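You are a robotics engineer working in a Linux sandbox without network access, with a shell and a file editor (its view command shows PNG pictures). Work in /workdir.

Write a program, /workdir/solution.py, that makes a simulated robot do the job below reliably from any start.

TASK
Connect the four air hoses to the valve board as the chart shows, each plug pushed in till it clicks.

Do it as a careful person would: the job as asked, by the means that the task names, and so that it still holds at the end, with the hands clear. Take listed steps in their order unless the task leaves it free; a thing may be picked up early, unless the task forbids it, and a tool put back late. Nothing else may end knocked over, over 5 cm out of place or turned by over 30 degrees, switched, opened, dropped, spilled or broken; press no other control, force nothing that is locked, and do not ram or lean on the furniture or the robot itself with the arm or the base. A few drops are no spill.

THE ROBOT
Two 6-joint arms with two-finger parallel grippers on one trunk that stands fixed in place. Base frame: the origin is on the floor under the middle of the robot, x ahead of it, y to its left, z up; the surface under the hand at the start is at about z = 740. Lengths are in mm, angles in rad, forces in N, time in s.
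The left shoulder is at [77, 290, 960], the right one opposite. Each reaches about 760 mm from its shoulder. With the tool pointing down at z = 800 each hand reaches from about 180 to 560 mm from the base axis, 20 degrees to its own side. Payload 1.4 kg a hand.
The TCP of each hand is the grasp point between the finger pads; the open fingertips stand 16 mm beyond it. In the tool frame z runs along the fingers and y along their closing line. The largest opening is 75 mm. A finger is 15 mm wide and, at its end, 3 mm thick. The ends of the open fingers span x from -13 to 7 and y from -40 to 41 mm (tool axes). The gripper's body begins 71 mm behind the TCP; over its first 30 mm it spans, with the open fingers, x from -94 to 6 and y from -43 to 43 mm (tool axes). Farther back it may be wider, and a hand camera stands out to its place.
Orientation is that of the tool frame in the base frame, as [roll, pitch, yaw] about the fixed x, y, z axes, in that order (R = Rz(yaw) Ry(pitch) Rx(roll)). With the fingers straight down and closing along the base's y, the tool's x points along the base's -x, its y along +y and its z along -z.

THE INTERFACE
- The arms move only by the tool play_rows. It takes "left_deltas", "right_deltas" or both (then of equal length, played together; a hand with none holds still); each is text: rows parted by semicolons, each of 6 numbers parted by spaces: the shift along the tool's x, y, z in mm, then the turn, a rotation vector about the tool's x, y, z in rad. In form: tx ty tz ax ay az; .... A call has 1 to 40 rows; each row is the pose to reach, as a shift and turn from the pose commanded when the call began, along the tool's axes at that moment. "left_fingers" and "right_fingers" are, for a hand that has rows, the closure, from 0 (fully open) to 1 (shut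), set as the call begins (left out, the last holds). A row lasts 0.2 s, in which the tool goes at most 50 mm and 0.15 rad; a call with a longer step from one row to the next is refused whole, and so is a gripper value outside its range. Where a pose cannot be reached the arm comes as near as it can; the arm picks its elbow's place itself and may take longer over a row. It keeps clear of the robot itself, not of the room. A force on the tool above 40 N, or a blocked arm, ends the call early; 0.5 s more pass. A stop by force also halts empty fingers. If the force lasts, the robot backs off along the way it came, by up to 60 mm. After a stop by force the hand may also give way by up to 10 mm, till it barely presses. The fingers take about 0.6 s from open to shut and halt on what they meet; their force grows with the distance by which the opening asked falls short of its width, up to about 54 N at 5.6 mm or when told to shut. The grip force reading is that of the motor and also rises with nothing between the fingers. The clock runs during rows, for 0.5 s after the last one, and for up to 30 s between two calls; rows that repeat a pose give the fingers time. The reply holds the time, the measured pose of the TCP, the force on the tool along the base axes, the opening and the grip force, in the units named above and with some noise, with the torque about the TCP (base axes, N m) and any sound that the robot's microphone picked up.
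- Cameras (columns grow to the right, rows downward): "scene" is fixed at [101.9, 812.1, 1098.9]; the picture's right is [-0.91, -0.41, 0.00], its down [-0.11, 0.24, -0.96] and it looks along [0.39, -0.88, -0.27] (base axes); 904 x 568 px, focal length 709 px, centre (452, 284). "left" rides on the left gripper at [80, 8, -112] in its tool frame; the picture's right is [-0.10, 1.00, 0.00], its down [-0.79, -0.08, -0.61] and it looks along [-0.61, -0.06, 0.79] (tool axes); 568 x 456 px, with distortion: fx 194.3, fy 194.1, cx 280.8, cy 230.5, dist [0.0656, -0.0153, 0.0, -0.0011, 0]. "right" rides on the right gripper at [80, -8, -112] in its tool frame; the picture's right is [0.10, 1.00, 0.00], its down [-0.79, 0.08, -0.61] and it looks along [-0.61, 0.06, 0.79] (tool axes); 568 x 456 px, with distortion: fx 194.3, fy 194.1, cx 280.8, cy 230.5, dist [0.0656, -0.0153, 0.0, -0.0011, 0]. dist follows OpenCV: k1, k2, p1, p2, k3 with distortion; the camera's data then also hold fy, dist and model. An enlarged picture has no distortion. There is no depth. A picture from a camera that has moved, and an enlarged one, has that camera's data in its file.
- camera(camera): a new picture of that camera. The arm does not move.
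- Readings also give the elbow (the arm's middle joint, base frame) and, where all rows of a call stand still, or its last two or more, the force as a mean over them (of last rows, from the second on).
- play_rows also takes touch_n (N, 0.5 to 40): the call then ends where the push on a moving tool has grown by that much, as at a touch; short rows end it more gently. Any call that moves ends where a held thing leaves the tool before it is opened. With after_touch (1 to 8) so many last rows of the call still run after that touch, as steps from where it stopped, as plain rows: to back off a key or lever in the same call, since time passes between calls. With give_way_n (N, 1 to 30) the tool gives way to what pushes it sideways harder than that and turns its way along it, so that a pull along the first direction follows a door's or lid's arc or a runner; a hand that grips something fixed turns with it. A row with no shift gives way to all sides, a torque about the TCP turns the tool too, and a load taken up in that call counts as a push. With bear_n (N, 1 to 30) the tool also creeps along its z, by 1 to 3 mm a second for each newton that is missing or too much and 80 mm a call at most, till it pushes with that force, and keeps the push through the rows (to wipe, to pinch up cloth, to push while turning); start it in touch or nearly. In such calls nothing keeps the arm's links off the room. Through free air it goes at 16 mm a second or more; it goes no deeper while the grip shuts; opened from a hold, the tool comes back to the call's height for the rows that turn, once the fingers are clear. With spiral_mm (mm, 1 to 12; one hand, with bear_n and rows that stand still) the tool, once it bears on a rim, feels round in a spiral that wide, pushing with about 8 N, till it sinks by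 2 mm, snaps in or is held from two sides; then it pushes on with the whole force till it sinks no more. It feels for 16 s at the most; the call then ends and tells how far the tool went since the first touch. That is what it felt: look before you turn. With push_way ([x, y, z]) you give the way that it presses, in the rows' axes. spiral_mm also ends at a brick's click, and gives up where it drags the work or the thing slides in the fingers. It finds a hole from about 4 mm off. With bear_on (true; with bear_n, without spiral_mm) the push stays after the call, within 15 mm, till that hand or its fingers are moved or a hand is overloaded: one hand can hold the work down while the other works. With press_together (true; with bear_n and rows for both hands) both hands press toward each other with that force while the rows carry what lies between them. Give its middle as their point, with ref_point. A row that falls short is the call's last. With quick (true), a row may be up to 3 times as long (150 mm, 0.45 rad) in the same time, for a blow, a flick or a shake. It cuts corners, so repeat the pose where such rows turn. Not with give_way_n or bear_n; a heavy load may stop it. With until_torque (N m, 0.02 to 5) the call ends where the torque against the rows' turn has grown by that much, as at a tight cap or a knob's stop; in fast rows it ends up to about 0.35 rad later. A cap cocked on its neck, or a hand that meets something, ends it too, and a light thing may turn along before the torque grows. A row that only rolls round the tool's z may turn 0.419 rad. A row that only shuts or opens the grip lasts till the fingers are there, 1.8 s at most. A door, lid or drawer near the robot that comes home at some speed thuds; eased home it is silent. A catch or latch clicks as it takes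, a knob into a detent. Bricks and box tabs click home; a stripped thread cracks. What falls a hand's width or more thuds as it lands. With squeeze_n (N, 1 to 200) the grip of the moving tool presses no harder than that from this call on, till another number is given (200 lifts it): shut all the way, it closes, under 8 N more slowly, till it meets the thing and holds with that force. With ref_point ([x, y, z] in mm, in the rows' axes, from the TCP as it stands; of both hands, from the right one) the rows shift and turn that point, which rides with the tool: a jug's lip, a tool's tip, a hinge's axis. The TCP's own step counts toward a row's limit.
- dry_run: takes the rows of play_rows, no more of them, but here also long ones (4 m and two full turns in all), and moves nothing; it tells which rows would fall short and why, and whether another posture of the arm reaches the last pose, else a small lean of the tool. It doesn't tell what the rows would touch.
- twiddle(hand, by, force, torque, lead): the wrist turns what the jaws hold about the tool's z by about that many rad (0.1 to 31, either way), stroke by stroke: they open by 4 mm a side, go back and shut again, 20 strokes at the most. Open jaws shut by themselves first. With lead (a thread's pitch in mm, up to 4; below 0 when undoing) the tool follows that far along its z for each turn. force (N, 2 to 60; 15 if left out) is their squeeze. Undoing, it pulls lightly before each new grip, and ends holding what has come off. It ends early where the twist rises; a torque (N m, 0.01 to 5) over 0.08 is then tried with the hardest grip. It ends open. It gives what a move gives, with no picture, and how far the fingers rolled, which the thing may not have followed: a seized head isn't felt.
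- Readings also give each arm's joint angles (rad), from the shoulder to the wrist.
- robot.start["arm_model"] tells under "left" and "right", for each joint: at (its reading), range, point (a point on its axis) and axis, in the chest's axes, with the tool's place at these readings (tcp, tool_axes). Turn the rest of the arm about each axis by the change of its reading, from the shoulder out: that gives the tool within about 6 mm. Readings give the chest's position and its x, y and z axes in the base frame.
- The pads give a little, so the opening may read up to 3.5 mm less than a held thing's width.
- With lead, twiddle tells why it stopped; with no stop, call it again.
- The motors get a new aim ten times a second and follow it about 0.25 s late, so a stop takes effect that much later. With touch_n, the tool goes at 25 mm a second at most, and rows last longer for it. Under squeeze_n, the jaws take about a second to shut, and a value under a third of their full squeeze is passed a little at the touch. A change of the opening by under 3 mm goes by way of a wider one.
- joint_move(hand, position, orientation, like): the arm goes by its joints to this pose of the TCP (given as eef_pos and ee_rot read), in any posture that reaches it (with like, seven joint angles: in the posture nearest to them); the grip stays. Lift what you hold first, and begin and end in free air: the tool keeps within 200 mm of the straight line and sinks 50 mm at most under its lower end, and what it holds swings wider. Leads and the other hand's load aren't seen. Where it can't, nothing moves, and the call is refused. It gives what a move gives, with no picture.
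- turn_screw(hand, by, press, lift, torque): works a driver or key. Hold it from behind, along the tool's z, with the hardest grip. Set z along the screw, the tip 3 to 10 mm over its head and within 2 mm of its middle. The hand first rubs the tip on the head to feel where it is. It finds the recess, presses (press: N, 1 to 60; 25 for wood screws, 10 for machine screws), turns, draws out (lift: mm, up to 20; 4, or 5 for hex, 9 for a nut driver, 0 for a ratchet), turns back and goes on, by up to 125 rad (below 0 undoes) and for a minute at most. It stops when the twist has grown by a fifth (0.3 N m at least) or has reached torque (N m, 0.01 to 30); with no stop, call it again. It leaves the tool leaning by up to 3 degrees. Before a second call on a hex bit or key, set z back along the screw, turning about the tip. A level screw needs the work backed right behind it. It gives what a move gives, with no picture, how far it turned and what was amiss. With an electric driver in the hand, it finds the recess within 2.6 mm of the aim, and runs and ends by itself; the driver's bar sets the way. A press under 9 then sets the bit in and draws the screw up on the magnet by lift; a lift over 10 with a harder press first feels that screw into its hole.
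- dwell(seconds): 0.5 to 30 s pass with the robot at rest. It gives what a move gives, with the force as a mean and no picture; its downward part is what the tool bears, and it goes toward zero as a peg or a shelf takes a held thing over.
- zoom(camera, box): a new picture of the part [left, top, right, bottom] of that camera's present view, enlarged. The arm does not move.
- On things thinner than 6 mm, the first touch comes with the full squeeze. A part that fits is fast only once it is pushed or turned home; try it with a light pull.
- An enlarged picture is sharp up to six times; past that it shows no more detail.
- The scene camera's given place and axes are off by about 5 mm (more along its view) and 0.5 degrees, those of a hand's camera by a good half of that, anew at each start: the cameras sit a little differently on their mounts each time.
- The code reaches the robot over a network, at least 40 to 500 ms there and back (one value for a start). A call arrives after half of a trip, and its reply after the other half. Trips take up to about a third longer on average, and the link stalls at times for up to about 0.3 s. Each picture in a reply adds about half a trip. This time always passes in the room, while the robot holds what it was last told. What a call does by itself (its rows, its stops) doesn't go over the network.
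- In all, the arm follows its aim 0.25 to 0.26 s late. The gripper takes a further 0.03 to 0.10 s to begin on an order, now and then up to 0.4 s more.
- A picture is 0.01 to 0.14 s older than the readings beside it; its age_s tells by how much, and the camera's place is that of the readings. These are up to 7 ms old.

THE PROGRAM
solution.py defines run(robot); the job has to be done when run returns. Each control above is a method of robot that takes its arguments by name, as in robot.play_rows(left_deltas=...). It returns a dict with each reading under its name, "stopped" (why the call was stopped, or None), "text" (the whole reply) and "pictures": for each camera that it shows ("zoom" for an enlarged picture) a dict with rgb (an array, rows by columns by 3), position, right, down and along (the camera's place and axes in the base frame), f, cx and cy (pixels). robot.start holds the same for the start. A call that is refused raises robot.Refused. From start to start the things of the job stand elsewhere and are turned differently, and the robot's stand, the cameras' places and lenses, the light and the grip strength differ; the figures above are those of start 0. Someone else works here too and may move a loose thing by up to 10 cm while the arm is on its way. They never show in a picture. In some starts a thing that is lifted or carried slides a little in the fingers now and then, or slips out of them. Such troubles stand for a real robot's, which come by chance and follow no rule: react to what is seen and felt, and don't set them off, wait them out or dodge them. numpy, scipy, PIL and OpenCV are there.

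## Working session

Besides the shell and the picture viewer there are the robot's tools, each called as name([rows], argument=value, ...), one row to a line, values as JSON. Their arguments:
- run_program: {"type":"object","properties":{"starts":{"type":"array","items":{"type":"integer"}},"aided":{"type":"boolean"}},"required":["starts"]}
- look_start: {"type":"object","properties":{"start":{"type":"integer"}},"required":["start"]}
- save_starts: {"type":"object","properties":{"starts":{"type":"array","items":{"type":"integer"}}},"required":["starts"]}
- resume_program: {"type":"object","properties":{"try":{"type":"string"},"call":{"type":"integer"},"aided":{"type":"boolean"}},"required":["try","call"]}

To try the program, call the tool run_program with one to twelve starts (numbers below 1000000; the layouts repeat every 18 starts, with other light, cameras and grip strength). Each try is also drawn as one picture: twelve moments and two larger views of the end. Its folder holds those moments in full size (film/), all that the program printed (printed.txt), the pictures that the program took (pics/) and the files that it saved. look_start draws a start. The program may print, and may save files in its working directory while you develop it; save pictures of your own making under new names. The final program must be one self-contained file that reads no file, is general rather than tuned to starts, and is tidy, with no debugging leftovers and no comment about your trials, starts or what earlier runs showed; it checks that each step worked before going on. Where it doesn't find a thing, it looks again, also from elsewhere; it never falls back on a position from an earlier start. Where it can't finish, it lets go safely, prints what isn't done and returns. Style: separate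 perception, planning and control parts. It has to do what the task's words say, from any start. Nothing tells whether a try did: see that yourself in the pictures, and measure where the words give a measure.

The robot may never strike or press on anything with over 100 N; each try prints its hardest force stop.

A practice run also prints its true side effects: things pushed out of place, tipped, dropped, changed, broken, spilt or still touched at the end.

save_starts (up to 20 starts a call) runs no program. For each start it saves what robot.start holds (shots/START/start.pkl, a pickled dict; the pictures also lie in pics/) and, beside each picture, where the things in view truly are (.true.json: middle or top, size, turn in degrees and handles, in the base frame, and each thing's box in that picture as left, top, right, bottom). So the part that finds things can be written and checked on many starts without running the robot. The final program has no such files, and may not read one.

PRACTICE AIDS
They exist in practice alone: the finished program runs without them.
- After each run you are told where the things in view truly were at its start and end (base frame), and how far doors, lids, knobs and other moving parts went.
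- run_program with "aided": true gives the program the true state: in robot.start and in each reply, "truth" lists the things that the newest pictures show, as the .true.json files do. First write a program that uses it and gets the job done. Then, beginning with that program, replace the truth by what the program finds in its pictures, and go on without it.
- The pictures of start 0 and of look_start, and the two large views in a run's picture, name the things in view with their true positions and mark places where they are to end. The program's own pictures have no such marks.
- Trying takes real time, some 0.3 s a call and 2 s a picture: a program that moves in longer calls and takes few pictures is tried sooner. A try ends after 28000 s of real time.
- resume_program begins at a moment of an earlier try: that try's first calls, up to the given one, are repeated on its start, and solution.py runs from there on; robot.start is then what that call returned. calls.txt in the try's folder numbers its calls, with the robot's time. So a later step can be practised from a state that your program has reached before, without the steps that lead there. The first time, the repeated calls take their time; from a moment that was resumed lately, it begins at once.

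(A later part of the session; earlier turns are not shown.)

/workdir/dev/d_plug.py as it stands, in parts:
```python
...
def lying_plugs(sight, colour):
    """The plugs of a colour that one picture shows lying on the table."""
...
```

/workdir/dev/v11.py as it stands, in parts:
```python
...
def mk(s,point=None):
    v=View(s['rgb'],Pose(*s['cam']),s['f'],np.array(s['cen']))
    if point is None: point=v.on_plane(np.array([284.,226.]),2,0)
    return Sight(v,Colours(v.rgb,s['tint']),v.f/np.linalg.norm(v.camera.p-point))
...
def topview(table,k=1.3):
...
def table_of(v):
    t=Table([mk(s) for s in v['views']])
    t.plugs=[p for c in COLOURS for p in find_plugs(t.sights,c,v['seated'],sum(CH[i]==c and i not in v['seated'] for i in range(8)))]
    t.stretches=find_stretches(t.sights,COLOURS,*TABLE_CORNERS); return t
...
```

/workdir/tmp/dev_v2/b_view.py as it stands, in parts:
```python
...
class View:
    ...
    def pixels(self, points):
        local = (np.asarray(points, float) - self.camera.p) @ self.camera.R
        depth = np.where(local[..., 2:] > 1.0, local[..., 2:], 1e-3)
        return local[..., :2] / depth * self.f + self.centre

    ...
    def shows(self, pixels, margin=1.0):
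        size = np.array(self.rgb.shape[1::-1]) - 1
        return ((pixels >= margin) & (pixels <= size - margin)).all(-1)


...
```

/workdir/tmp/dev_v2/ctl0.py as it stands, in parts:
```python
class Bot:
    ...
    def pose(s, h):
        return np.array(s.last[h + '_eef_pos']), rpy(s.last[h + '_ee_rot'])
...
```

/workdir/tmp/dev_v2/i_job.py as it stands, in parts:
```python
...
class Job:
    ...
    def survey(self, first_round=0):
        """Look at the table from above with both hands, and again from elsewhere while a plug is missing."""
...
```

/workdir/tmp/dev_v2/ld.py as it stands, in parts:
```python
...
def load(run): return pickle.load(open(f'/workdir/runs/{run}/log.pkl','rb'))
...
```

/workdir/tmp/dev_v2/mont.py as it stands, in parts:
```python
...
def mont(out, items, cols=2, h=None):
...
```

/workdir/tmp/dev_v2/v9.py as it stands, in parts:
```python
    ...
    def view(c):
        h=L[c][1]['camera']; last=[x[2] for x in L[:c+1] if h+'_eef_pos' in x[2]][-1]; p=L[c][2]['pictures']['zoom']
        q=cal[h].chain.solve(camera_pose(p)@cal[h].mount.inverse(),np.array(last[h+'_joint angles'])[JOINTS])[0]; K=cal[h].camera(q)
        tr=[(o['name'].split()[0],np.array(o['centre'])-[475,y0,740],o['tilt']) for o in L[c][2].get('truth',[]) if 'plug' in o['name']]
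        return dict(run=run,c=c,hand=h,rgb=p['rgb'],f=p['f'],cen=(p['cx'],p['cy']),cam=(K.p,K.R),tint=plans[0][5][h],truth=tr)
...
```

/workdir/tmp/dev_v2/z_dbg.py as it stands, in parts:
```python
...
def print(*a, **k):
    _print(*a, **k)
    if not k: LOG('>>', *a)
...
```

```bash
cd /workdir/dev; cat i_ins.py i_job.py z_dbg.py z_res.py
```

```text
# ======================================================================================================
# Control: a plug into its port
# ======================================================================================================
HELD_SPREAD, SLID_SPREAD = (3.0, 2.5, 3.0, 0.5, 0.12, 0.06), (6.0, 2.5, 5.0, 0.5, 0.25, 0.06)
SLID_STARTS = [(x, 0, z, roll, pitch, 0) for x, z in ((0, 0), (0, -3), (0, 3), (-5, 0), (5, 0))
               for roll in (0, 0.35, -0.35) for pitch in (0, -0.2)]
# The heights, about the port's, at which the pin is rubbed over the face to find the mouth.
TOUCH_HEIGHT = 4.5
SWEEPS = (np.linspace(TOUCH_HEIGHT, -3.5, 13), np.r_[-5, -6.5, np.linspace(-7, 8, 23)], np.linspace(8, -6, 21))
RUB_FORCE, RUB_SWAY, ENTRY_FORCE, PUSH_FORCES = 4.0, 0.065, 13.0, (24.0, 28.0, 32.0, 32.0)
ENTERED_DEPTH, LATCH_TRAVEL = 2.6, 4.3


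def upright_tool(plug, held):
    """The tool's pose that puts the held plug on the axis of `plug`, with the fingers closing level."""
    side = plug.R.T @ (plug @ held.inverse()).R[:, 1]
    return plug @ Pose(np.zeros(3), turn([-np.arctan(side[2] / side[1]), 0, 0])) @ held.inverse()


class Insertion:
    """Lines a held plug up by sight, finds the port's mouth by touch and pushes the plug home.

    `held` is the plug's pose in the tool's frame, and `offset` is where sight and touch have found the mouth to
    be, from where the calibration has it.
    """

    def __init__(self, arm, port, colour, held):
        self.arm, self.port, self.colour = arm, port, colour
        self.held = self.taken = held
        self.offset, self.clicks = np.zeros(3), arm.link.clicks

    @property
    def pin(self):
        return self.held(PIN_TIP)

    @property
    def tip(self):
        """The pin's tip, from the middle of the mouth."""
        return self.arm.tool(self.pin) - port_point(self.port) - self.offset

    @property
    def clicked(self):
        return self.arm.link.clicks > self.clicks

    def tool_at(self, depth, across=0.0, height=0.0):
        return upright_tool(plug_at_port(self.port, depth).moved(self.offset + [0, across, height]), self.held)

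    def finger_room(self):
        return clearance(self.tool_at(SEATED_DEPTH)(hand_points(2 * HEX_CORNER)), fixtures(()))

    def check(self, moved):
        require(self.arm.holds_plug, f"the {self.colour} plug slipped out")
        require(moved, f"the {self.colour} plug's way to {PORT_NAMES[self.port]} is barred")

    def look(self):
        """See how the plug sits in the fingers and where the mouth is."""
        sight = self.arm.sight(self.arm.tool(self.held([20, 0, 3])), 5.0)
        in_hand = Sight(sight.view.seen_from(self.arm.model.seat()), sight.colours)
        plug = refit_plug(in_hand, self.colour, self.taken, HELD_SPREAD, crease_reach=np.inf)
        if plug.quality < 0.66:
            slid = refit_plug(in_hand, self.colour, self.taken, SLID_SPREAD, SLID_STARTS)
            if slid.quality > plug.quality + 0.04:
                plug, self.taken = slid, slid.pose
        DBG('held', plug, self.held)
        require(plug.quality > 0.45, f"the {self.colour} plug sits badly in the fingers")
        mouth = locate_port(sight.view, self.port)
        DBG('mouth', mouth if mouth is None else mouth - port_point(self.port))
        if mouth is not None and np.linalg.norm(mouth - port_point(self.port)) < 5.5:
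            self.offset[1:] = (mouth - port_point(self.port))[1:]
        moved = np.linalg.norm(plug.pose(PIN_TIP) - self.pin)
        self.held = plug.pose
        return moved

    def line_up(self, height):
        """Bring the pin's tip to rest on the face, `height` above the mouth, and take the face's depth from that."""
        for _ in range(3):
            pose = self.tool_at(-13, 0, 3)
            self.check(self.arm.move(pose, step=7.0) and self.arm.steady(pose, self.pin, 3.0))
            if self.look() < 9:
                break
        pose = self.tool_at(-6, 0, height)
        self.check(self.arm.move(pose, step=5.0) and self.arm.steady(pose, self.pin, 2.5))
        DBG('tip', self, 'steady')
        for _ in range(3):
            self.check(self.arm.rub([self.tool_at(2, 0, height)] * 4, self.pin, RUB_FORCE, 0.0))
            DBG('tip', self, 'touch')
            depth = self.tip[0]
            self.offset[0] += depth
            if depth < 6:
                break
        DBG('room', self.finger_room(), self.offset)
        require(self.finger_room() > 1, f"the {self.colour} plug has slid too far into the fingers")

    def shove(self, force, lean=0.0):
        """Push along the plug for a moment, and ease off again."""
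        _, across, height = self.tip
        pose = self.tool_at(4 + 0.4 * force, across, height)
        pivot = Pose(pose(self.held.p), np.eye(3))
        pose = pivot @ Pose(np.zeros(3), turn([0, -lean, 0])) @ pivot.inverse() @ pose
        pushed = self.arm.press(pose, self.pin, [force, force, force, 3.0, 3.0])
        DBG('tip', self, f'shove {force}')
        return pushed

    def seek(self):
        """Rub the pin over the face till it sinks into the mouth; True if it did."""
        for sweep in SWEEPS:
            self.check(self.arm.rub([self.tool_at(1, 0, height) for height in sweep], self.pin, RUB_FORCE, RUB_SWAY))
            DBG('tip', self, 'rub')
            self.shove(ENTRY_FORCE)
            if self.clicked or self.tip[0] > ENTERED_DEPTH:
                return True
            self.check(True)
        return False

    def push_home(self):
        """Push, harder each time, till the plug has clicked and gone all the way."""
        start = self.tip[0]
        for count, force in enumerate(PUSH_FORCES):
            if self.clicked and (self.tip[0] > start + LATCH_TRAVEL or count == len(PUSH_FORCES) - 1):
                break
            self.shove(force, 0.07 * min(count, 2) * (self.finger_room() < 8))
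            if not self.arm.holds_plug:
                break

    def run(self):
        for attempt in range(5):
            self.check(self.arm.move(self.tool_at(-26, 0, 3), step=10.0))
            require(self.tip[0] < -8, f"the {self.colour} plug is stuck at {PORT_NAMES[self.port]}")
            self.line_up(TOUCH_HEIGHT + 2 * (attempt % 2))
            if self.seek():
                self.push_home()
            if self.clicked:
                return
        raise Setback(f"the {self.colour} plug doesn't click into {PORT_NAMES[self.port]}")


# ======================================================================================================
# Control: the job
# ======================================================================================================
# Poses for the left hand (the right one mirrors them): x, y, z of the TCP, heading and lean in degrees.
PARKED = (-200, 390, 240, 0, 0)
BOARD_LOOKS = ((-135, 20, 190, 0, 25), (-135, 20, 190, 0, 45), (-145, 180, 160, -25, 35), (-135, -100, 160, 25, 35),
               (-75, 120, 120, 0, 35), (-75, -60, 120, 0, 35), (-125, -50, 130, 45, 35), (-175, 100, 250, 0, 0),
               (-125, 50, 130, -60, 35))
CHART_LOOKS = ((-125, 20, 290, 0, 52), (-125, 120, 290, 0, 52), (-125, 120, 230, 35, 45), (-125, -20, 230, -45, 45))
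TABLE_LOOKS = {"left": ((-190, 170, 240, 0, 0), (-110, 250, 200, 0, 0), (-200, 130, 170, 0, 5)),
               "right": ((-110, 170, 230, 0, 0), (-190, 250, 200, 0, 0), (-120, 130, 170, 0, -5))}


def posed(arm, x, y, z, heading, lean):
    return tool_pose([x, y * arm.side, z], np.radians(heading) * arm.side, np.radians(lean))


class Job:
    def __init__(self, robot):
        self.link = Link(robot)
        self.arms = [Arm(self.link, hand) for hand in HANDS]
        self.planner = None

    def park(self, arm):
        for _ in range(3):
            if arm.travel(posed(arm, *PARKED)):
                break
        if not arm.aim_is_sure:
            arm.take_aim()

    # Getting one's bearings
    def calibrate(self, arm):
        """Look at the board from many postures to learn where the arm and its camera truly are."""
        for shift in (0, 40, -40):
            for x, y, *rest in BOARD_LOOKS:
                known = len(arm.model.sightings)
                pose = posed(arm, x, y + shift, *rest) if known else posed(arm, x - 40, y + shift, 220, *rest[1:])
                if not arm.travel(pose, gap=0):
                    continue
                eye = arm.model.camera(arm.posture()).p
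                ahead = eye[1] - 0.5 * eye[0] * np.tan(pose.heading)
                view, q = arm.look([-20, np.clip(ahead, -120, 120), 40], 1.7 if known else 1.4)
                fix = (track_board(view) if known > 3 else None) or find_board(view)
                if fix is not None:
                    arm.model.learn(q, fix)
                    if arm.tint is None:
                        arm.tint = table_tint(fix.view)
            if len(arm.model.sightings) >= 7:
                return
        raise Setback(f"the {arm.hand} hand's camera doesn't find the valve board")

    def find_chart(self, arm):
        for look in CHART_LOOKS:
            arm.travel(posed(arm, *look), gap=0)
            for y, zoom in ((0, 2.3), (70, 2.8), (-70, 2.8)):
                sight = arm.sight([190, y, 150], zoom)
                chart = read_chart(sight.view, sight.colours)
                if chart is not None:
                    return chart
        return None

    def prepare(self):
        chart = None
        for arm in self.arms:
            self.park(arm)
        for arm in self.arms:
            self.calibrate(arm)
            chart = chart or self.find_chart(arm)
            self.park(arm)
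        require(chart, "the chart can't be read")
        self.planner = Planner(self.arms, chart)
        print("Chart:", ", ".join(f"{name} {colour}" for name, colour in zip(PORT_NAMES, chart)))

    def survey(self, first_round=0):
        """Look at the table from above with both hands, and again from elsewhere while a plug is missing."""
        table = Table([])
        for look in range(first_round, first_round + 3):
            for arm in self.arms:
                arm.travel(posed(arm, *TABLE_LOOKS[arm.hand][look % 3]), gap=0)
            for arm, y in itertools.product(self.arms, (200, -130)):
                table.sights.append(arm.sight([-115, y * arm.side, 0], 2.3))
            wanted = {colour: len(self.planner.open_ports(colour)) for colour in COLOURS}
            table.plugs = [plug for colour, count in wanted.items() if count
                           for plug in find_plugs(table.sights, colour, self.planner.seated, count)]
            if len(table.plugs) == sum(wanted.values()):
                break
        return table

    # Handling a plug
    def look_at_plug(self, arm, plug, zoom):
        """The plug as a close picture shows it, and that picture."""
        sight = arm.sight(plug.pose.p, zoom)
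        seen = refit_plug(sight, plug.colour, plug.pose.levelled(), (6.0, 6.0, 4.0, 0.3, 0.15, 0.3))
        if seen.quality < 0.7:
            near = lying_plugs(sight.view, sight.colours, plug.colour, plug.pose.p[:2] - 45, plug.pose.p[:2] + 45,
                               (6.0, 6.0, 5.0, 0.3, 0.15, 0.4))
            seen = max([seen, *near], key=lambda other: other.quality)
        require(seen.quality > 0.45, f"the {plug.colour} plug isn't where it was")
        return seen, sight

    def pick(self, step, table):
        """Take the step's plug and lift it; returns its pose in the tool's frame."""
        arm, plug, grip = step.arm, step.plug, step.grip
        grips = PLUGGING_GRIPS if step.place is None else laying_grips(grip.turned_back)

        def above(height):
            level = plug.pose.levelled()
            return (level @ grip.tool).moved(level.R @ grip.up * height)

        require(arm.travel(above(HOVER), gap=48), "the way to the plug is barred")
        plug, sight = self.look_at_plug(arm, plug, 3.2)
        require(np.linalg.norm(plug.pose.p - step.plug.pose.p) < 25, f"the {plug.colour} plug has moved")
        grip, cost = self.planner.best_grip(arm, plug, grips, Table(table.sights + [sight], table.plugs))
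        require(np.isfinite(cost), f"the {plug.colour} plug can't be taken as it lies")
        step.grip = grip
        require(arm.move(above(26), step=20.0, gap=grip.gap + 6), "the way to the plug is barred")
        plug = self.look_at_plug(arm, plug, 4.0)[0]
        DBG('pick', arm, plug, grip, cost)
        require(arm.steady(above(18), FINGER_TIP, 2.5, grip.gap), "the way to the plug is barred")
        sink = 3.5 + max(plug.pose.p[2] - HEX_FLAT - 1.5, 0)
        require(arm.move(above(-sink), step=4.0), "the fingers don't get down to the plug")
        DBG('down', arm, above(0))
        arm.set_gap(0)
        DBG('shut', arm, above(0))
        require(arm.holds_plug, f"the fingers missed the {plug.colour} plug")
        upright = make_grip(np.degrees(grip.lean), 0, 180 * grip.turned_back).tool.inverse()
        held = Pose((arm.tool.inverse()(plug.pose.p)) * [1, 0, 1], upright.R @ turn([-grip.roll, 0, 0]))
        back = plug.pose.levelled().R[:, 0] * (-12.0 if step.place is None else 0.0)
        lifted = arm.move(above(22).moved(back), above(HOVER - 15).moved(back), step=12.0)
        require(lifted and arm.holds_plug, f"the {plug.colour} plug slipped out")
        return held

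    def let_go(self, arm):
        """Open the fingers a little and draw them up and back, clear of what they held."""
        arm.relax()
        arm.set_gap(max(arm.reading("finger_gap") + 10, 27))
        tool = arm.tool
        back = min(-45 - tool.p[0], 0)
        arm.move(tool.moved([0.3 * back, 0, 25]), tool.moved([back, 0, max(115 - tool.p[2], 25)]), step=15.0)

    def plug_in(self, step, held):
        arm, colour = step.arm, step.plug.colour
        way = [upright_tool(plug, held) for plug in self.planner.way_to(step.port, (arm.tool @ held).levelled())]
        require(arm.move(*way, step=22.0), f"the {colour} plug's way to the board is barred")
        require(arm.holds_plug, f"the {colour} plug slipped out")
        Insertion(arm, step.port, colour, held).run()
        self.planner.seated.add(step.port)
        self.let_go(arm)

    def lay_down(self, step, held):
        arm, colour = step.arm, step.plug.colour
        tool = upright_tool(step.place, held)
        self.planner.drawn.append(colour)
        require(arm.move(tool.moved([0, 0, 35]), step=20.0), f"the {colour} plug's way is barred")
        require(arm.holds_plug, f"the {colour} plug slipped out")
        arm.move(tool.moved([0, 0, 15]), tool.moved([0, 0, -1]), step=10.0)
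        self.let_go(arm)

    def set_aside(self, arm):
        """Put down whatever the fingers still hold, on the table before the board."""
        if arm.reading("finger_gap") > 2 and arm.reading("gripper_force") > 10:
            tool = arm.tool
            lowest = (tool.R @ FINGER_TIP)[2]
            if tool.p[2] + lowest > 12:
                back = tool.moved([min(-50 - tool.p[0], 0), 0, 0])
                aside = back.moved([min(-100 - back.p[0], 0), 0, 0])
                arm.move(back, aside, aside.moved([0, 0, 1 - lowest - aside.p[2]]), step=12.0)
        self.let_go(arm)

    def take_step(self, step, table):
        self.park(self.arms[1 - self.arms.index(step.arm)])
        try:
            held = self.pick(step, table)
            if step.place is None:
                self.plug_in(step, held)
                print(f"The {step.plug.colour} hose has clicked into {PORT_NAMES[step.port]}.")
            else:
                self.lay_down(step, held)
                print(f"A {step.plug.colour} plug has been laid within better reach.")
        except Setback as setback:
            print(f"Setback: {setback}.")
            self.planner.failures.append((step.arm.hand, step.plug.colour, step.plug.pose.p, step.grip))
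            self.set_aside(step.arm)
        self.park(step.arm)

    def connect_all(self):
        idle = 0
        for _ in range(36):
            if len(self.planner.seated) == len(PORT_Y) or idle == 2:
                return
            table = self.survey(idle)
            step = self.planner.next_step(table)
            DBG('plan', table, step)
            idle = idle + 1 if step is None else 0
            if step is not None:
                self.take_step(step, table)

    def finish(self):
        for arm in self.arms:
            self.park(arm)
        left = [name for port, name in enumerate(PORT_NAMES) if self.planner is None or port not in self.planner.seated]
        print("Not done: no plug has clicked into " + ", ".join(left) if left else "All four hoses are connected.")


def run(robot):
    job = Job(robot)
    try:
        job.prepare()
        job.connect_all()
    except Setback as setback:
        print(f"Stopping: {setback}.")
    job.finish()


import pickle, time
class Recorder:
    def __init__(s, robot):
        s.robot = robot; s.start = robot.start; s.Refused = robot.Refused; s.log = [('start', {}, robot.start)]; s.notes = []
    def __getattr__(s, name):
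        def call(**kw):
            try: r = getattr(s.robot, name)(**kw)
            except s.Refused as e:
                LOG('REFUSED', name, str(e)[:300]); raise
            s.log.append((name, kw, r))
            extra = [l for l in r['text'].split('\n') if (not l.startswith(('left_', 'right_', 'left j', 'right j', 'chest', 'clock', 'truth', 'stops so')) and name not in ('zoom', 'camera')) or l.startswith('heard')]
            if extra: LOG('  TEXT', ' | '.join(extra)[:300])
            return r
        return call
def LOG(*a):
    print(len(REC.log) - 1, *a, file=LOGF, flush=True)
def DBG(kind, *a):
    d = np.degrees
    if kind == 'plan':
        table, s = a
        LOG('PLUGS', ' '.join(f'{p.colour[0]}({p.pose.p[0]:.0f},{p.pose.p[1]:.0f},{d(p.pose.heading):.0f};{p.quality:.1f})' for p in table.plugs), 'cpu %.0f real %.0f' % (time.process_time(), time.time() - T0))
        if s: LOG('STEP', s.arm.hand, s.plug.colour, s.plug.pose.p.round(), 'port', s.port is not None and PORT_NAMES[s.port], 'place', s.place and (s.place.p.round(), d(s.place.heading).round()), 'grip', d([s.grip.lean, s.grip.roll, s.grip.skew]).round(), 'cost %.1f' % s.cost)
        REC.notes.append((len(REC.log) - 1, 'plan', [(p.colour, p.pose.p, p.pose.R) for p in table.plugs], sorted(JOB.planner.seated), {a.hand: a.model.values for a in JOB.arms}, {a.hand: a.tint for a in JOB.arms}))
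    elif kind == 'pick':
        arm, p, g, c = a; LOG('  pick', p.pose.p, d(turn_of(p.pose.levelled().R.T @ p.pose.R))[:2], 'h %.0f q %.2f' % (d(p.pose.heading), p.quality), 'grip', d([g.lean, g.roll, g.skew]).round(), 'cost %.1f' % c)
    elif kind in ('down', 'shut'):
        arm, pose = a; e = pose.step_to(arm.tool); LOG('  ' + kind, e[:3], d(e[3:]), 'F', arm.reading('contact_force'), 'gap', arm.reading('finger_gap'), arm.reading('gripper_force'))
    elif kind == 'held':
        p, h = a; e = h.inverse() @ p.pose; LOG('  held', p.pose.p, 'change', e.p, d(turn_of(e.R)), 'q %.2f' % p.quality)
        REC.notes.append((len(REC.log) - 1, 'held', p.colour, p.pose.p, p.pose.R, h.p, h.R))
    elif kind == 'tip':
        ins, tag = a; LOG('    tip', tag, ins.tip, 'F', ins.arm.reading('contact_force'))
    else: LOG('  ' + kind, *a)
_run, _init, _print = run, Job.__init__, print
def _jobinit(self, robot):
    global JOB
    JOB = self; _init(self, robot)
Job.__init__ = _jobinit
def print(*a, **k):
    _print(*a, **k)
    if not k: LOG('>>', *a)
def run(robot):
    global REC, LOGF, T0
    np.set_printoptions(precision=1, suppress=True, linewidth=200)
    REC = Recorder(robot); LOGF = open('dbg.txt', 'w'); T0 = time.time()
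    try:
        _run(REC); REC.camera(camera='scene')
    finally:
        pickle.dump(REC.log, open('log.pkl', 'wb')); pickle.dump(REC.notes, open('notes.pkl', 'wb'))


def restore(robot, run, call):
    """job as it was at that call of an earlier try"""
    global JOB
    L = pickle.load(open(f'/workdir/runs/{run}/log.pkl', 'rb')); notes = pickle.load(open(f'/workdir/runs/{run}/notes.pkl', 'rb'))
    now = robot.start; robot.start = L[0][2]; robot.log[0] = L[0]
    job = Job(robot); job.link.readings = now if 'left_eef_pos' in now else [r for _, _, r in L[:call + 1] if 'left_eef_pos' in r][-1]
    plan = [n for n in notes if n[1] == 'plan' and n[0] <= call][-1]
    for arm in job.arms:
        arm.model.values = plan[4][arm.hand]; aim = None
        for n, kw, r in L[:call + 1]:
            if n == 'joint_move' and kw['hand'] == arm.hand: aim = Pose(np.array(kw['position']), Rotation.from_euler('xyz', kw['orientation']).as_matrix())
            if n == 'play_rows' and arm.hand + '_deltas' in kw:
                row = np.array([float(v) for v in kw[arm.hand + '_deltas'].split(';')[-1].split()])
                aim = aim @ Pose(row[:3], turn(row[3:]))
                if r['stopped']: aim = read_pose(r, arm.hand)
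        arm.aim = arm.chain.solve(aim, arm.posture())[0]
    [setattr(a, "tint", plan[5][a.hand]) for a in job.arms]; job.planner = Planner(job.arms, ['red', 'blue', 'blue', 'red', 'yellow', 'green', 'green', 'yellow']); job.planner.seated = set(plan[3])
    helds = [n for n in notes if n[1] == 'held' and n[0] <= call]
    job.held = Pose(helds[-1][3], helds[-1][4]) if helds else None
    return job
def _run(robot): body(robot)
```

```bash
cd /workdir/dev; cat v11.py; echo ------; cat v8.py; echo ------; cat v6.py; echo -----; cat v9.py; echo ----; cat ld.py; echo; cat tr.py; cat show.py; ls /workdir/runs | tail -30; df -h /workdir | tail -1
```

```text
import pickle,sys,time,os
sys.path.insert(0,"/workdir/dev")
for f in ('a_head','b_view','c_board','d_plug','d2_sense','dbg'): exec(open('/workdir/dev/'+f+'.py').read())
from mont import mont
np.set_printoptions(precision=2,suppress=True,linewidth=200)
CH=['red','blue','blue','red','yellow','green','green','yellow']
def mk(s,point=None):
    v=View(s['rgb'],Pose(*s['cam']),s['f'],np.array(s['cen']))
    if point is None: point=v.on_plane(np.array([284.,226.]),2,0)
    return Sight(v,Colours(v.rgb,s['tint']),v.f/np.linalg.norm(v.camera.p-point))
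BGR={'red':(255,0,0),'green':(0,255,0),'blue':(0,128,255),'yellow':(255,255,0)}
def topview(table,k=1.3):
    g=table_grid((-255,-330),(60,440),1/k,3.)[::-1,::-1]; im=np.zeros(g.shape,np.float32); n=np.zeros(g.shape[:2]+(1,))
    for s in table.sights[:4]:
        px=s.view.pixels(g); ok=s.view.shows(px)[...,None]; im+=sample(s.view.rgb,px)*ok; n+=ok
    im=np.ascontiguousarray(np.clip(im/np.maximum(n,1),0,255).astype(np.uint8))
    P=lambda p:(int((440-p[1])*k),int((60-p[0])*k))
    for s in table.stretches: cv2.line(im,P(s.pose([-3,0,0])),P(s.pose([3,0,0])),(255,255,255),1); cv2.circle(im,P(s.pose.p),1,(0,0,0),-1)
    for p in table.plugs: cv2.arrowedLine(im,P(p.pose.p),P(p.pose([31,0,0])),(255,0,255),1)
    return im,P
def table_of(v):
    t=Table([mk(s) for s in v['views']])
    t.plugs=[p for c in COLOURS for p in find_plugs(t.sights,c,v['seated'],sum(CH[i]==c and i not in v['seated'] for i in range(8)))]
    t.stretches=find_stretches(t.sights,COLOURS,*TABLE_CORNERS); return t
if __name__=='__main__':
  V=pickle.load(open('/workdir/tmp/survey.pkl','rb')); E=[]; T=[]
  for k,v in enumerate(V):
    t0=time.time(); sights=[mk(s) for s in v['views']]; truth={(t[0],*t[1]) for s in v['views'] for t in s['truth']}; msg=''
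    for c in COLOURS:
        tr=[np.array(t[1:]) for t in truth if t[0]==c and 0<t[3]<25]; ps=find_plugs(sights,c,v['seated'],9)
        for p in ps:
            d=[p.pose([10.2,0,0])-t for t in tr]
            if d and min(map(np.linalg.norm,d))<9: E.append([*min(d,key=np.linalg.norm),p.quality])
            else: msg+=f' FALSE {c}{p.pose.p.round()}h{np.degrees(p.pose.heading):.0f}q{p.quality:.2f}'
        for t in tr:
            if not any(np.linalg.norm(p.pose([10.2,0,0])-t)<9 for p in ps) and str(t.round(-1)) not in msg: msg+=f' MISS {c}{t.round(-1)}'
    T.append(time.time()-t0); em=empty_ports(sights)
    if em&set(v['seated']) or len(em)+len(v['seated'])<8: msg+=f' PORTS false-empty {em&set(v["seated"])} unseen {set(range(8))-em-set(v["seated"])}'
    if msg: print(k,v['run'],v['c'],msg,flush=True)
  E=np.array(E); print(len(E),E.mean(0),E.std(0),np.percentile(E[:,3],[0,2,10]),np.mean(T))
------
src=open('/workdir/dev/v7.py').read().split("if __name__")[0]; exec(src)
P_.update(N=2500,sched=((6,300),(5,250),(4,200),(3,120),(2.2,60),(1.6,40),(1.2,30),(1.2,20),(1.0,10)),init=4,pri=0.008)
HELD_SPREAD, HELD_RANGE = np.array([3.0, 1.2, 2.0, 0.3, 0.07, 0.03]), np.array([15.0, 3.0, 10.0, 0.55, 0.5, 0.06])
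def held_plug(sight, colour, guess):
    rng=np.random.default_rng(0); N=P_['N']
    def posed(steps): return guess @ Pose(steps[:,:3],Rotation.from_euler('xyz',steps[:,3:]).as_matrix())
    steps = HELD_RANGE*rng.uniform(-1,1,(P_['init']*N,6))*rng.uniform(0.3,1,(P_['init']*N,1))**P_.get('pw',1)
    steps[:,3]=rng.uniform(-.55,.55,len(steps))
    for blur,keep in P_['sched']:
        slopes,chroma=edge_layers(sight,colour,blur)
        sup=edge_support(sight.view,slopes,chroma,posed(steps))
        o=np.argsort(2*P_['pri']*np.log1p((steps/HELD_SPREAD)**2/2).sum(1)-sup)[:keep]; best=steps[o]; top=sup[o[0]]
        a,b,c=best[rng.integers(keep,size=(3,N))]
        steps=np.concatenate([best,np.clip(a+rng.random((N,1))*(b-c)+rng.standard_normal((N,6))*HELD_SPREAD*0.012*blur,-1.2*HELD_RANGE,1.2*HELD_RANGE)])
    return Plug(colour,posed(best[:1])[0],top)
if __name__=='__main__':
    test('base'); test('p1.3',perturb=1.3); test('p1.3 pw0',perturb=1.3,pw=0); test('all',ids=list(range(51,66)))
------
src=open('/workdir/dev/v4.py').read().split("if __name__")[0]; exec(src)
def ev(s,P):
    W=Pose(*s['tool'])@P; return np.r_[W([10.2,0,0])-s['true'],180-np.degrees(np.arccos(W.R[2,0]))-s['tilt']]
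first=[i for i,s in enumerate(S) if i==0 or not np.allclose(s['guess'][0],S[i-1]['old'][0])]
def tile(i,P,k=2,mask=False):
    s=S[i]; si=sight(s); v=si.view; c=v.pixels(Pose(*s['guess']).p).astype(int)
    im=np.clip(255*(s['rgb']/255.)**0.7,0,255).astype(np.uint8)
    if mask: im=(im*0.5+120*si.colours.mask[s['colour']][...,None]).astype(np.uint8)
    im=cv2.resize(im,None,fx=k,fy=k,interpolation=cv2.INTER_CUBIC)
    if P is not None:
        draw_plug(im,v,P,k)
        pts,seen,_,out,cnt=match_body(v,si.colours,s['colour'],P,0.8,True)
        for u,o in zip(seen,out): cv2.circle(im,tuple(((u+.5)*k).astype(int)),2,(255,255,255) if o else (0,255,255),-1)
    im=np.pad(im,((200*k,200*k),(200*k,200*k),(0,0)))[(c[1]+90)*k:(c[1]+310)*k,(c[0]+110)*k:(c[0]+290)*k][::-1,::-1].copy()
    cv2.putText(im,str(i),(2,16),0,0.6,(255,255,255),1); return im
-----
"""collects close looks and survey pictures with calibration and truth"""
exec(open('/workdir/dev/ld.py').read())
C=[];V=[]
for run in sys.argv[1:]:
    L=load(run); notes=pickle.load(open(f'/workdir/runs/{run}/notes.pkl','rb')); st=L[0][2]
    y0={11:-50,16:-50,12:50,17:50}.get(int(run.split('start')[1])%18,0)
    plans=[n for n in notes if n[1]=='plan']; cal={}
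    for h in HANDS: cal[h]=Calibration(Chain(st,h),read_pose(st,h).inverse()@camera_pose(st['pictures'][h])); cal[h].values=plans[0][4][h]
    def view(c):
        h=L[c][1]['camera']; last=[x[2] for x in L[:c+1] if h+'_eef_pos' in x[2]][-1]; p=L[c][2]['pictures']['zoom']
        q=cal[h].chain.solve(camera_pose(p)@cal[h].mount.inverse(),np.array(last[h+'_joint angles'])[JOINTS])[0]; K=cal[h].camera(q)
        tr=[(o['name'].split()[0],np.array(o['centre'])-[475,y0,740],o['tilt']) for o in L[c][2].get('truth',[]) if 'plug' in o['name']]
        return dict(run=run,c=c,hand=h,rgb=p['rgb'],f=p['f'],cen=(p['cx'],p['cy']),cam=(K.p,K.R),tint=plans[0][5][h],truth=tr)
    steps={int(l.split()[0]):l for l in open(f'/workdir/runs/{run}/dbg.txt') if ' STEP ' in l}
    for n in plans[:16]:
        c=n[0]; ids=[]; i=c
        while len(ids)<4: 
            if L[i][0]=='zoom': ids.append(i)
            i-=1
        V.append(dict(run=run,c=c,views=[view(i) for i in ids[::-1]],plugs=n[2],seated=n[3],step=steps.get(c)))
        if c not in steps: continue
        l=steps[c]; col=l.split()[3]; xy=np.array([float(v) for v in l.split('[')[1].split(']')[0].split()])
        p=min((p for p in n[2] if p[0]==col),key=lambda p:np.linalg.norm(p[1]-xy))
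        for i in range(c+1,c+8):
            if i<len(L) and L[i][0]=='zoom' and 600<L[i][2]['pictures']['zoom']['f']<850: C.append(dict(view(i),colour=col,guess=p[1:]))
pickle.dump(C,open('/workdir/tmp/close.pkl','wb')); pickle.dump(V,open('/workdir/tmp/survey.pkl','wb')); print(len(C),len(V))
----
import pickle,sys,time,os
sys.path.insert(0,"/workdir/dev")
for f in ('a_head','b_view','c_board','d_plug','d2_sense','e_arm','g_plan','h_arm','i_ins','i_job','dbg'): exec(open('/workdir/dev/'+f+'.py').read())
from mont import mont
np.set_printoptions(precision=2,suppress=True,linewidth=200)
def load(run): return pickle.load(open(f'/workdir/runs/{run}/log.pkl','rb'))
def toolview(L,i):
    """view with the camera in the nominal tool frame"""
    h=L[i][1]['camera']; st=L[0][2]; p=L[i][2]['pictures']['zoom']
    return View(p['rgb'],read_pose(st,h).inverse()@camera_pose(st['pictures'][h]),p['f'],np.array([p['cx'],p['cy']]))
def replay_views(L,hand,upto=10**9,learn=True):
    """all zooms of a hand with q; learns the calibration from wide ones"""
    st=L[0][2]; ch=Chain(st,hand); cal=Calibration(ch,read_pose(st,hand).inverse()@camera_pose(st['pictures'][hand])); last=st; out={}
    for i,(n,kw,r) in enumerate(L[:upto]):
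        if hand+'_eef_pos' in r: last=r
        if n=='zoom' and kw['camera']==hand:
            p=r['pictures']['zoom']; q=ch.solve(camera_pose(p)@cal.mount.inverse(),np.array(last[hand+'_joint angles'])[JOINTS])[0]
            v=View(p['rgb'],cal.camera(q),p['f'],np.array([p['cx'],p['cy']])); fix=None
            if learn and p['f']<560:
                fix=(track_board(v) if len(cal.sightings)>3 else None) or find_board(v)
                if fix: cal.learn(q,fix)
            out[i]=(v,q,fix)
    return cal,{i:(v.seen_from(cal.camera(q)),q,f) for i,(v,q,f) in out.items()}
def joint_log(L):
    """(call, hand, q before, aim before, aim, q after, rows, stopped)"""
    st=L[0][2]; ch={h:Chain(st,h) for h in HANDS}; aim={h:None for h in HANDS}; last=st; out=[]
    for i,(n,kw,r) in enumerate(L):
        if n=='joint_move': aim[kw['hand']]=Pose(np.array(kw['position']),Rotation.from_euler('xyz',kw['orientation']).as_matrix())
        if n=='play_rows':
            h=[x for x in kw if 'deltas' in x][0].split('_')[0]
            rows=np.array([[float(v) for v in row.split()] for row in kw[h+'_deltas'].split(';')])
            a0=aim[h]; aim[h]=aim[h]@Pose(rows[-1,:3],turn(rows[-1,3:]))
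            q0=ch[h].solve(read_pose(last,h),np.array(last[h+'_joint angles'])[JOINTS])[0]; q1=ch[h].solve(read_pose(r,h),np.array(r[h+'_joint angles'])[JOINTS])[0]
            out.append((i,h,q0,ch[h].solve(a0,q0)[0],ch[h].solve(aim[h],q1)[0],q1,len(rows),r['stopped']))
            if r['stopped']: aim[h]=read_pose(r,h)
        if 'left_eef_pos' in r: last=r
    return ch,out

"""dbg.txt with the true place of the plug nearest to the working hand"""
import sys,pickle,numpy as np
run=sys.argv[1]; lo,hi=(int(a) for a in sys.argv[2:4]) if len(sys.argv)>3 else (0,10**9)
L=pickle.load(open(f'/workdir/runs/{run}/log.pkl','rb')); hand='left'; last=L[0][2]
for l in open(f'/workdir/runs/{run}/dbg.txt').read().splitlines():
    w=l.split(); i=int(w[0])
    if w[1]=='STEP': hand=w[2]
    if not lo<=i<=hi: continue
    r=L[i][2]; t=''
    if w[1] in('tip','push','held','down','shut','pick','depth') and 'truth' in r:
        p=np.array([x[2] for x in L[:i+1] if hand+'_eef_pos' in x[2]][-1][hand+'_eef_pos'])
        ps=[o for o in r['truth'] if 'plug' in o['name']]
        if ps: o=min(ps,key=lambda o:np.linalg.norm(o['centre']-p)); t=f"   TRUE {o['centre']} t{o['tilt']}"
    print(l[:200]+t)
import sys,pickle,numpy as np
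from mont import mont
L=pickle.load(open(f'/workdir/runs/{sys.argv[1]}/log.pkl','rb'))
cols=int(sys.argv[2]); H=int(sys.argv[3]) or None
ids=[int(a) for a in sys.argv[4:]]
if not ids: print([(i,l[1].get('camera')) for i,l in enumerate(L) if l[0] in('zoom','camera')])
ims=[]
for i in ids:
    n,kw,r=L[i]; p=list(r['pictures'].values())[0]['rgb']
    ims.append(p if kw.get('camera')=='scene' else p[::-1,::-1])
if ims: mont('/workdir/tmp/m.png',ims,cols,H)
003_start0
004_start10
004_start13
005_start10
006_start0
007_start0
008_start18
009_start18
010_start18
011_start25
011_start3
012_start18
013_start18
014_start18
015_start18
016_start18
017_start18
018_start1
018_start2
018_start4
018_start5
019_start5
020_start5
021_start0
021_start12
021_start14
021_start16
021_start5
021_start8
022_start14
/dev/vda        252G  4.3G   77G   6% /
```

```bash
cd /workdir/dev; cat > v12.py <<'E'
src=open('/workdir/dev/v11.py').read().split("if __name__")[0]; exec(src)
V=pickle.load(open('/workdir/tmp/survey.pkl','rb'))
if __name__=='__main__':
    if len(sys.argv)<2: print([(k,v['run'],v['c'],v['seated']) for k,v in enumerate(V)])
    ims=[]
    for k in map(int,sys.argv[1:]):
        t0=time.time(); t=table_of(V[k]); print(k,time.time()-t0,len(t.stretches)); ims.append(topview(t)[0])
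    if ims: mont('/workdir/tmp/m.png',ims,2,None)
E
python3 v12.py; cat mont.py
```

```text
[(0, '018_start2', 50, []), (1, '018_start2', 80, [6]), (2, '018_start2', 109, [1, 6]), (3, '018_start2', 136, [1, 4, 6]), (4, '018_start2', 163, [1, 3, 4, 6]), (5, '018_start2', 190, [0, 1, 3, 4, 6]), (6, '018_start2', 223, [0, 1, 3, 4, 6, 7]), (7, '018_start2', 256, [0, 1, 2, 3, 4, 6, 7]), (8, '018_start2', 275, [0, 1, 2, 3, 4, 6, 7]), (9, '018_start4', 50, []), (10, '018_start4', 84, [5]), (11, '018_start4', 111, [1, 5]), (12, '018_start4', 141, [0, 1, 5]), (13, '018_start4', 168, [0, 1, 5, 6]), (14, '018_start4', 196, [0, 1, 2, 5, 6]), (15, '018_start4', 224, [0, 1, 2, 4, 5, 6]), (16, '018_start4', 251, [0, 1, 2, 4, 5, 6, 7]), (17, '021_start0', 52, []), (18, '021_start0', 73, []), (19, '021_start0', 94, []), (20, '021_start0', 189, []), (21, '021_start0', 221, [6]), (22, '021_start0', 253, [5, 6]), (23, '021_start0', 276, [5, 6]), (24, '021_start0', 319, [1, 5, 6]), (25, '021_start0', 353, [1, 2, 5, 6]), (26, '021_start0', 408, [1, 2, 5, 6]), (27, '021_start0', 430, [1, 2, 5, 6]), (28, '021_start0', 451, [1, 2, 5, 6]), (29, '021_start0', 474, [1, 2, 5, 6]), (30, '021_start0', 495, [1, 2, 5, 6]), (31, '021_start0', 516, [1, 2, 5, 6]), (32, '021_start0', 537, [1, 2, 5, 6]), (33, '021_start12', 48, []), (34, '021_start12', 83, [6]), (35, '021_start12', 139, [5, 6]), (36, '021_start12', 168, [5, 6]), (37, '021_start12', 190, [5, 6]), (38, '021_start12', 213, [5, 6]), (39, '021_start12', 246, [2, 5, 6]), (40, '021_start12', 278, [1, 2, 5, 6]), (41, '021_start12', 329, [1, 2, 4, 5, 6]), (42, '021_start12', 342, [1, 2, 4, 5, 6]), (43, '021_start12', 357, [1, 2, 4, 5, 6]), (44, '021_start12', 389, [1, 2, 4, 5, 6, 7]), (45, '021_start12', 419, [1, 2, 3, 4, 5, 6, 7]), (46, '021_start14',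 50, []), (47, '021_start14', 73, []), (48, '021_start14', 107, [6]), (49, '021_start14', 139, [5, 6]), (50, '021_start14', 162, [5, 6]), (51, '021_start14', 190, [5, 6]), (52, '021_start14', 224, [5, 6]), (53, '021_start14', 257, [1, 5, 6]), (54, '021_start14', 293, [1, 2, 5, 6]), (55, '021_start14', 357, [1, 2, 3, 5, 6]), (56, '021_start14', 389, [0, 1, 2, 3, 5, 6]), (57, '021_start14', 422, [0, 1, 2, 3, 4, 5, 6]), (58, '021_start14', 439, [0, 1, 2, 3, 4, 5, 6]), (59, '021_start14', 456, [0, 1, 2, 3, 4, 5, 6]), (60, '021_start14', 471, [0, 1, 2, 3, 4, 5, 6]), (61, '021_start14', 488, [0, 1, 2, 3, 4, 5, 6]), (62, '021_start16', 48, []), (63, '021_start16', 81, []), (64, '021_start16', 114, []), (65, '021_start16', 147, []), (66, '021_start16', 189, []), (67, '021_start16', 274, [2]), (68, '021_start16', 346, [1, 2]), (69, '021_start16', 395, [1, 2, 4]), (70, '021_start16', 437, [1, 2, 4, 7]), (71, '021_start16', 540, [1, 2, 4, 7]), (72, '021_start16', 585, [1, 2, 3, 4, 7]), (73, '021_start16', 631, [0, 1, 2, 3, 4, 7]), (74, '021_start16', 649, [0, 1, 2, 3, 4, 7]), (75, '021_start5', 50, []), (76, '021_start5', 84, [6]), (77, '021_start5', 147, [5, 6]), (78, '021_start5', 168, [5, 6]), (79, '021_start5', 189, [5, 6]), (80, '021_start5', 224, [5, 6]), (81, '021_start5', 281, [2, 5, 6]), (82, '021_start5', 324, [1, 2, 5, 6]), (83, '021_start5', 385, [1, 2, 4, 5, 6]), (84, '021_start5', 416, [1, 2, 4, 5, 6, 7]), (85, '021_start5', 484, [1, 2, 3, 4, 5, 6, 7]), (86, '021_start8', 50, []), (87, '021_start8', 71, []), (88, '021_start8', 92, []), (89, '021_start8', 124, [6]), (90, '021_start8', 170, [5, 6]), (91, '021_start8', 191, [5, 6]), (92, '021_start8', 238, [2, 5, 6]), (93, '021_start8', 269, [1, 2, 5, 6]), (94, '021_start8', 319, [1, 2, 4, 5, 6]), (95, '021_start8', 352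, [1, 2, 4, 5, 6, 7]), (96, '021_start8', 399, [1, 2, 3, 4, 5, 6, 7])]
import sys, numpy as np
from PIL import Image
def mont(out, items, cols=2, h=None):
    ims=[]
    for it in items:
        if isinstance(it,str):
            rot=it.endswith('@'); im=Image.open(it.rstrip('@')).convert('RGB')
            if rot: im=im.rotate(180)
        else: im=Image.fromarray(np.ascontiguousarray(it))
        if h: im=im.resize((int(im.width*h/im.height),h),Image.LANCZOS)
        ims.append(im)
    rows=[ims[i:i+cols] for i in range(0,len(ims),cols)]
    W=max(sum(i.width for i in r) for r in rows); H=sum(max(i.height for i in r) for r in rows)
    o=Image.new('RGB',(W,H)); y=0
    for r in rows:
        x=0
        for i in r: o.paste(i,(x,y)); x+=i.width
        y+=max(i.height for i in r)
    o.save(out)
if __name__=='__main__':
    mont('/workdir/tmp/m.png',sys.argv[3:],int(sys.argv[1]),int(sys.argv[2]) or None)
```

```bash
cd /workdir/dev; python3 v12.py 62 46 35 57 24 92
```

```text
62 3.0688648223876953 121
46 2.93778920173645 132
35 2.1426613330841064 101
57 1.012040615081787 8
24 2.3800370693206787 86
92 1.664362907409668 85
```

View /workdir/tmp/m.png

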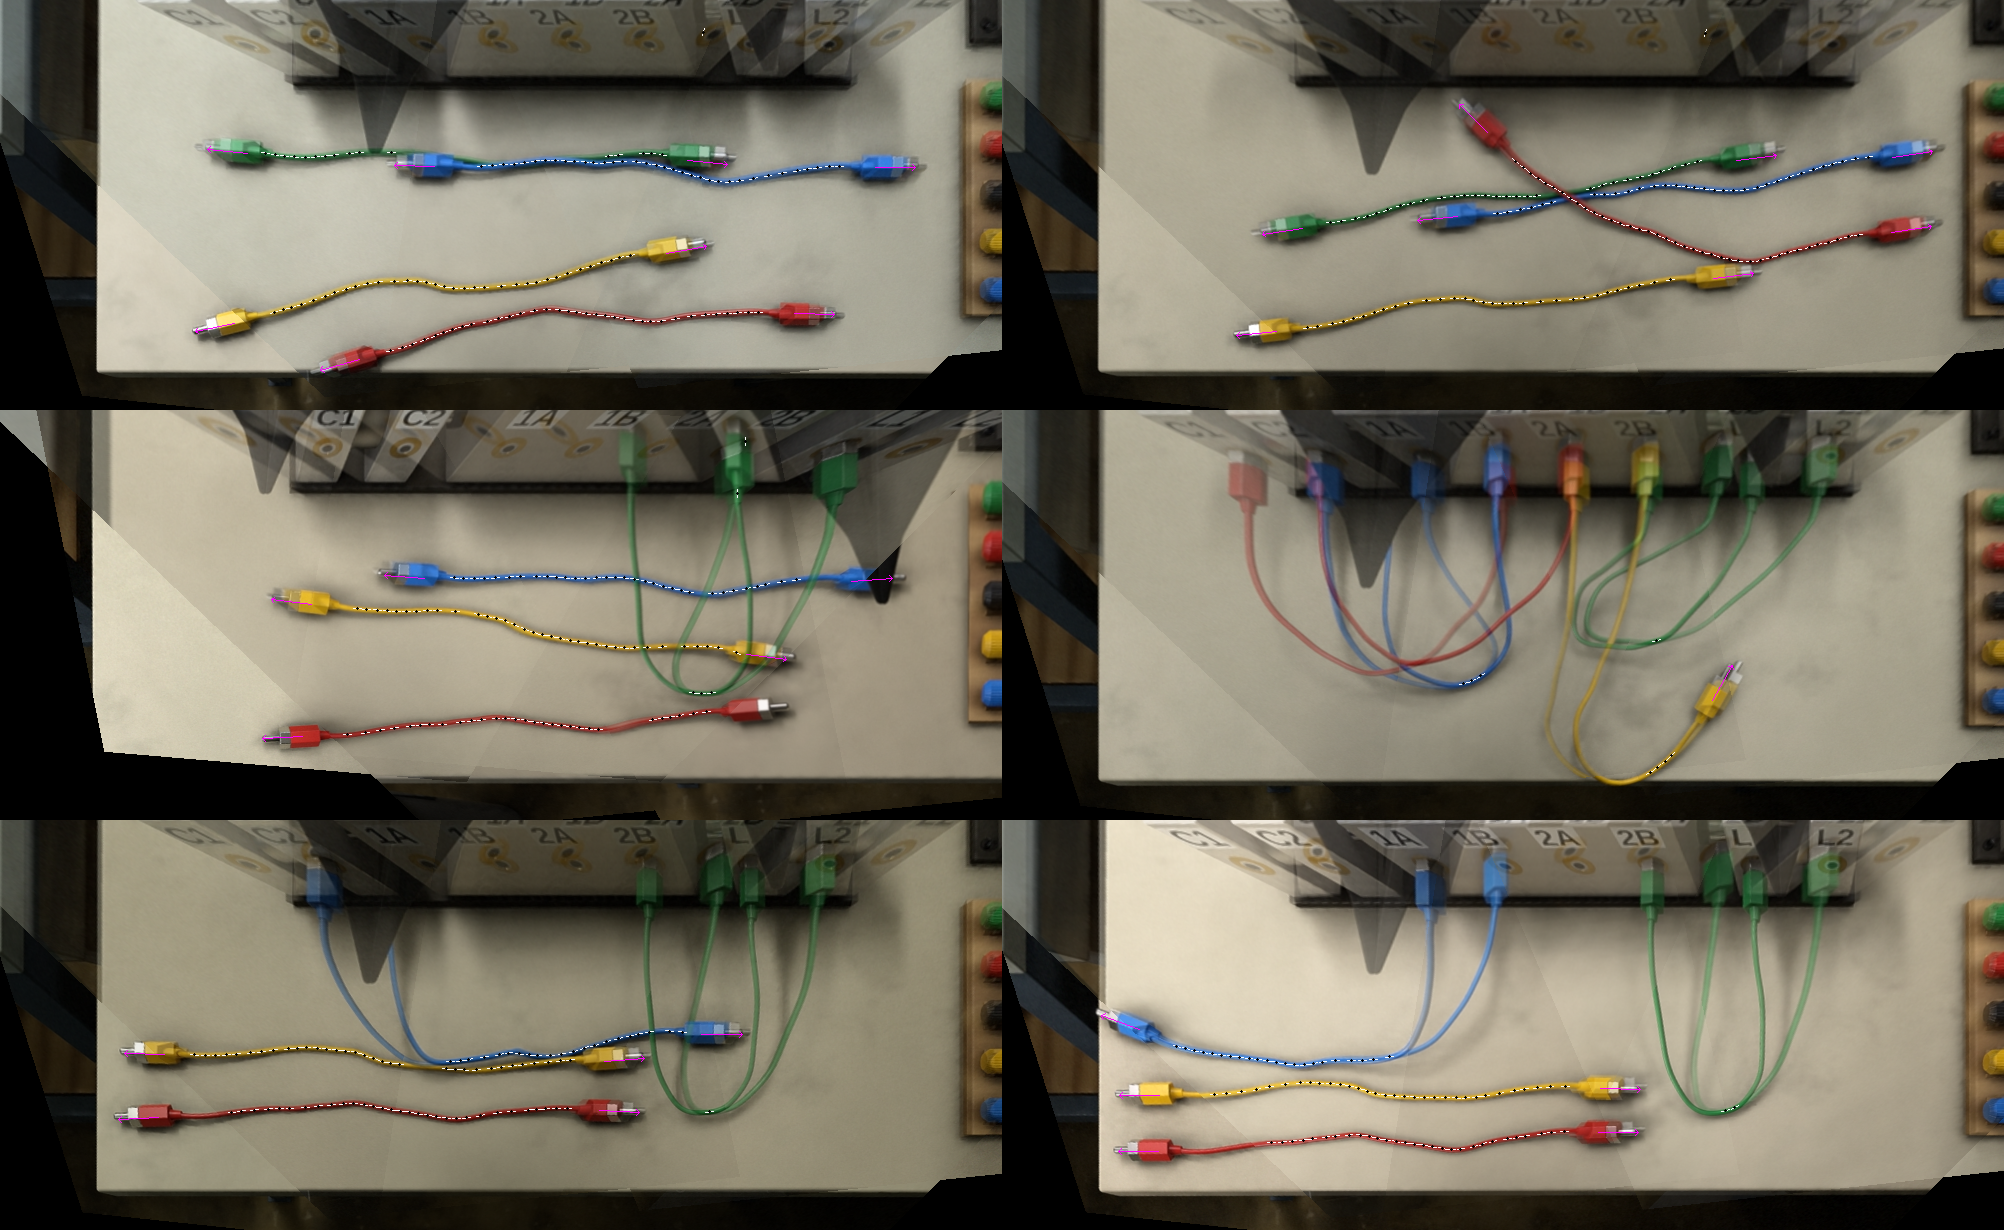

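```bash
cd /workdir/dev; cat > v13.py <<'E'
src=open('/workdir/dev/v12.py').read().split("if __name__")[0]; exec(src.replace("src=open","src2=open").replace("exec(src)","exec(src2)")) if False else None
exec(open('/workdir/dev/v11.py').read().split("if __name__")[0])
V=pickle.load(open('/workdir/tmp/survey.pkl','rb'))
ims=[]
for s in V[35]['views']:
    si=mk(s); c=si.view.pixels([-175,-130,7.]); print(c,si.scale)
    if si.view.shows(c):
        c=c.astype(int); crop=lambda im:cv2.resize(np.pad(im,((60,60),(60,60),(0,0)))[c[1]:c[1]+120,c[0]:c[0]+120],None,fx=4,fy=4,interpolation=cv2.INTER_NEAREST)
        ims+=[crop(s['rgb']),crop(np.repeat(si.colours.mask['red'][...,None],3,2).astype(np.uint8)*255)]
        print([(p.pose.p,p.quality) for p in lying_plugs(si,'red')], s['tint'], s['rgb'][c[1],c[0]])
mont('/workdir/tmp/m.png',ims,4,None)
E
python3 v13.py
```

```text
[-299.28  162.17] 1.4056294034816448
[-22.81 127.65] 1.1394393462120158
[410.37 154.43] 1.315904023482277
[] [1.09 1.02 0.89] [102  19  16]
[107.71 119.19] 0.9988624083158837
[] [1.09 1.02 0.89] [95 17 13]
```

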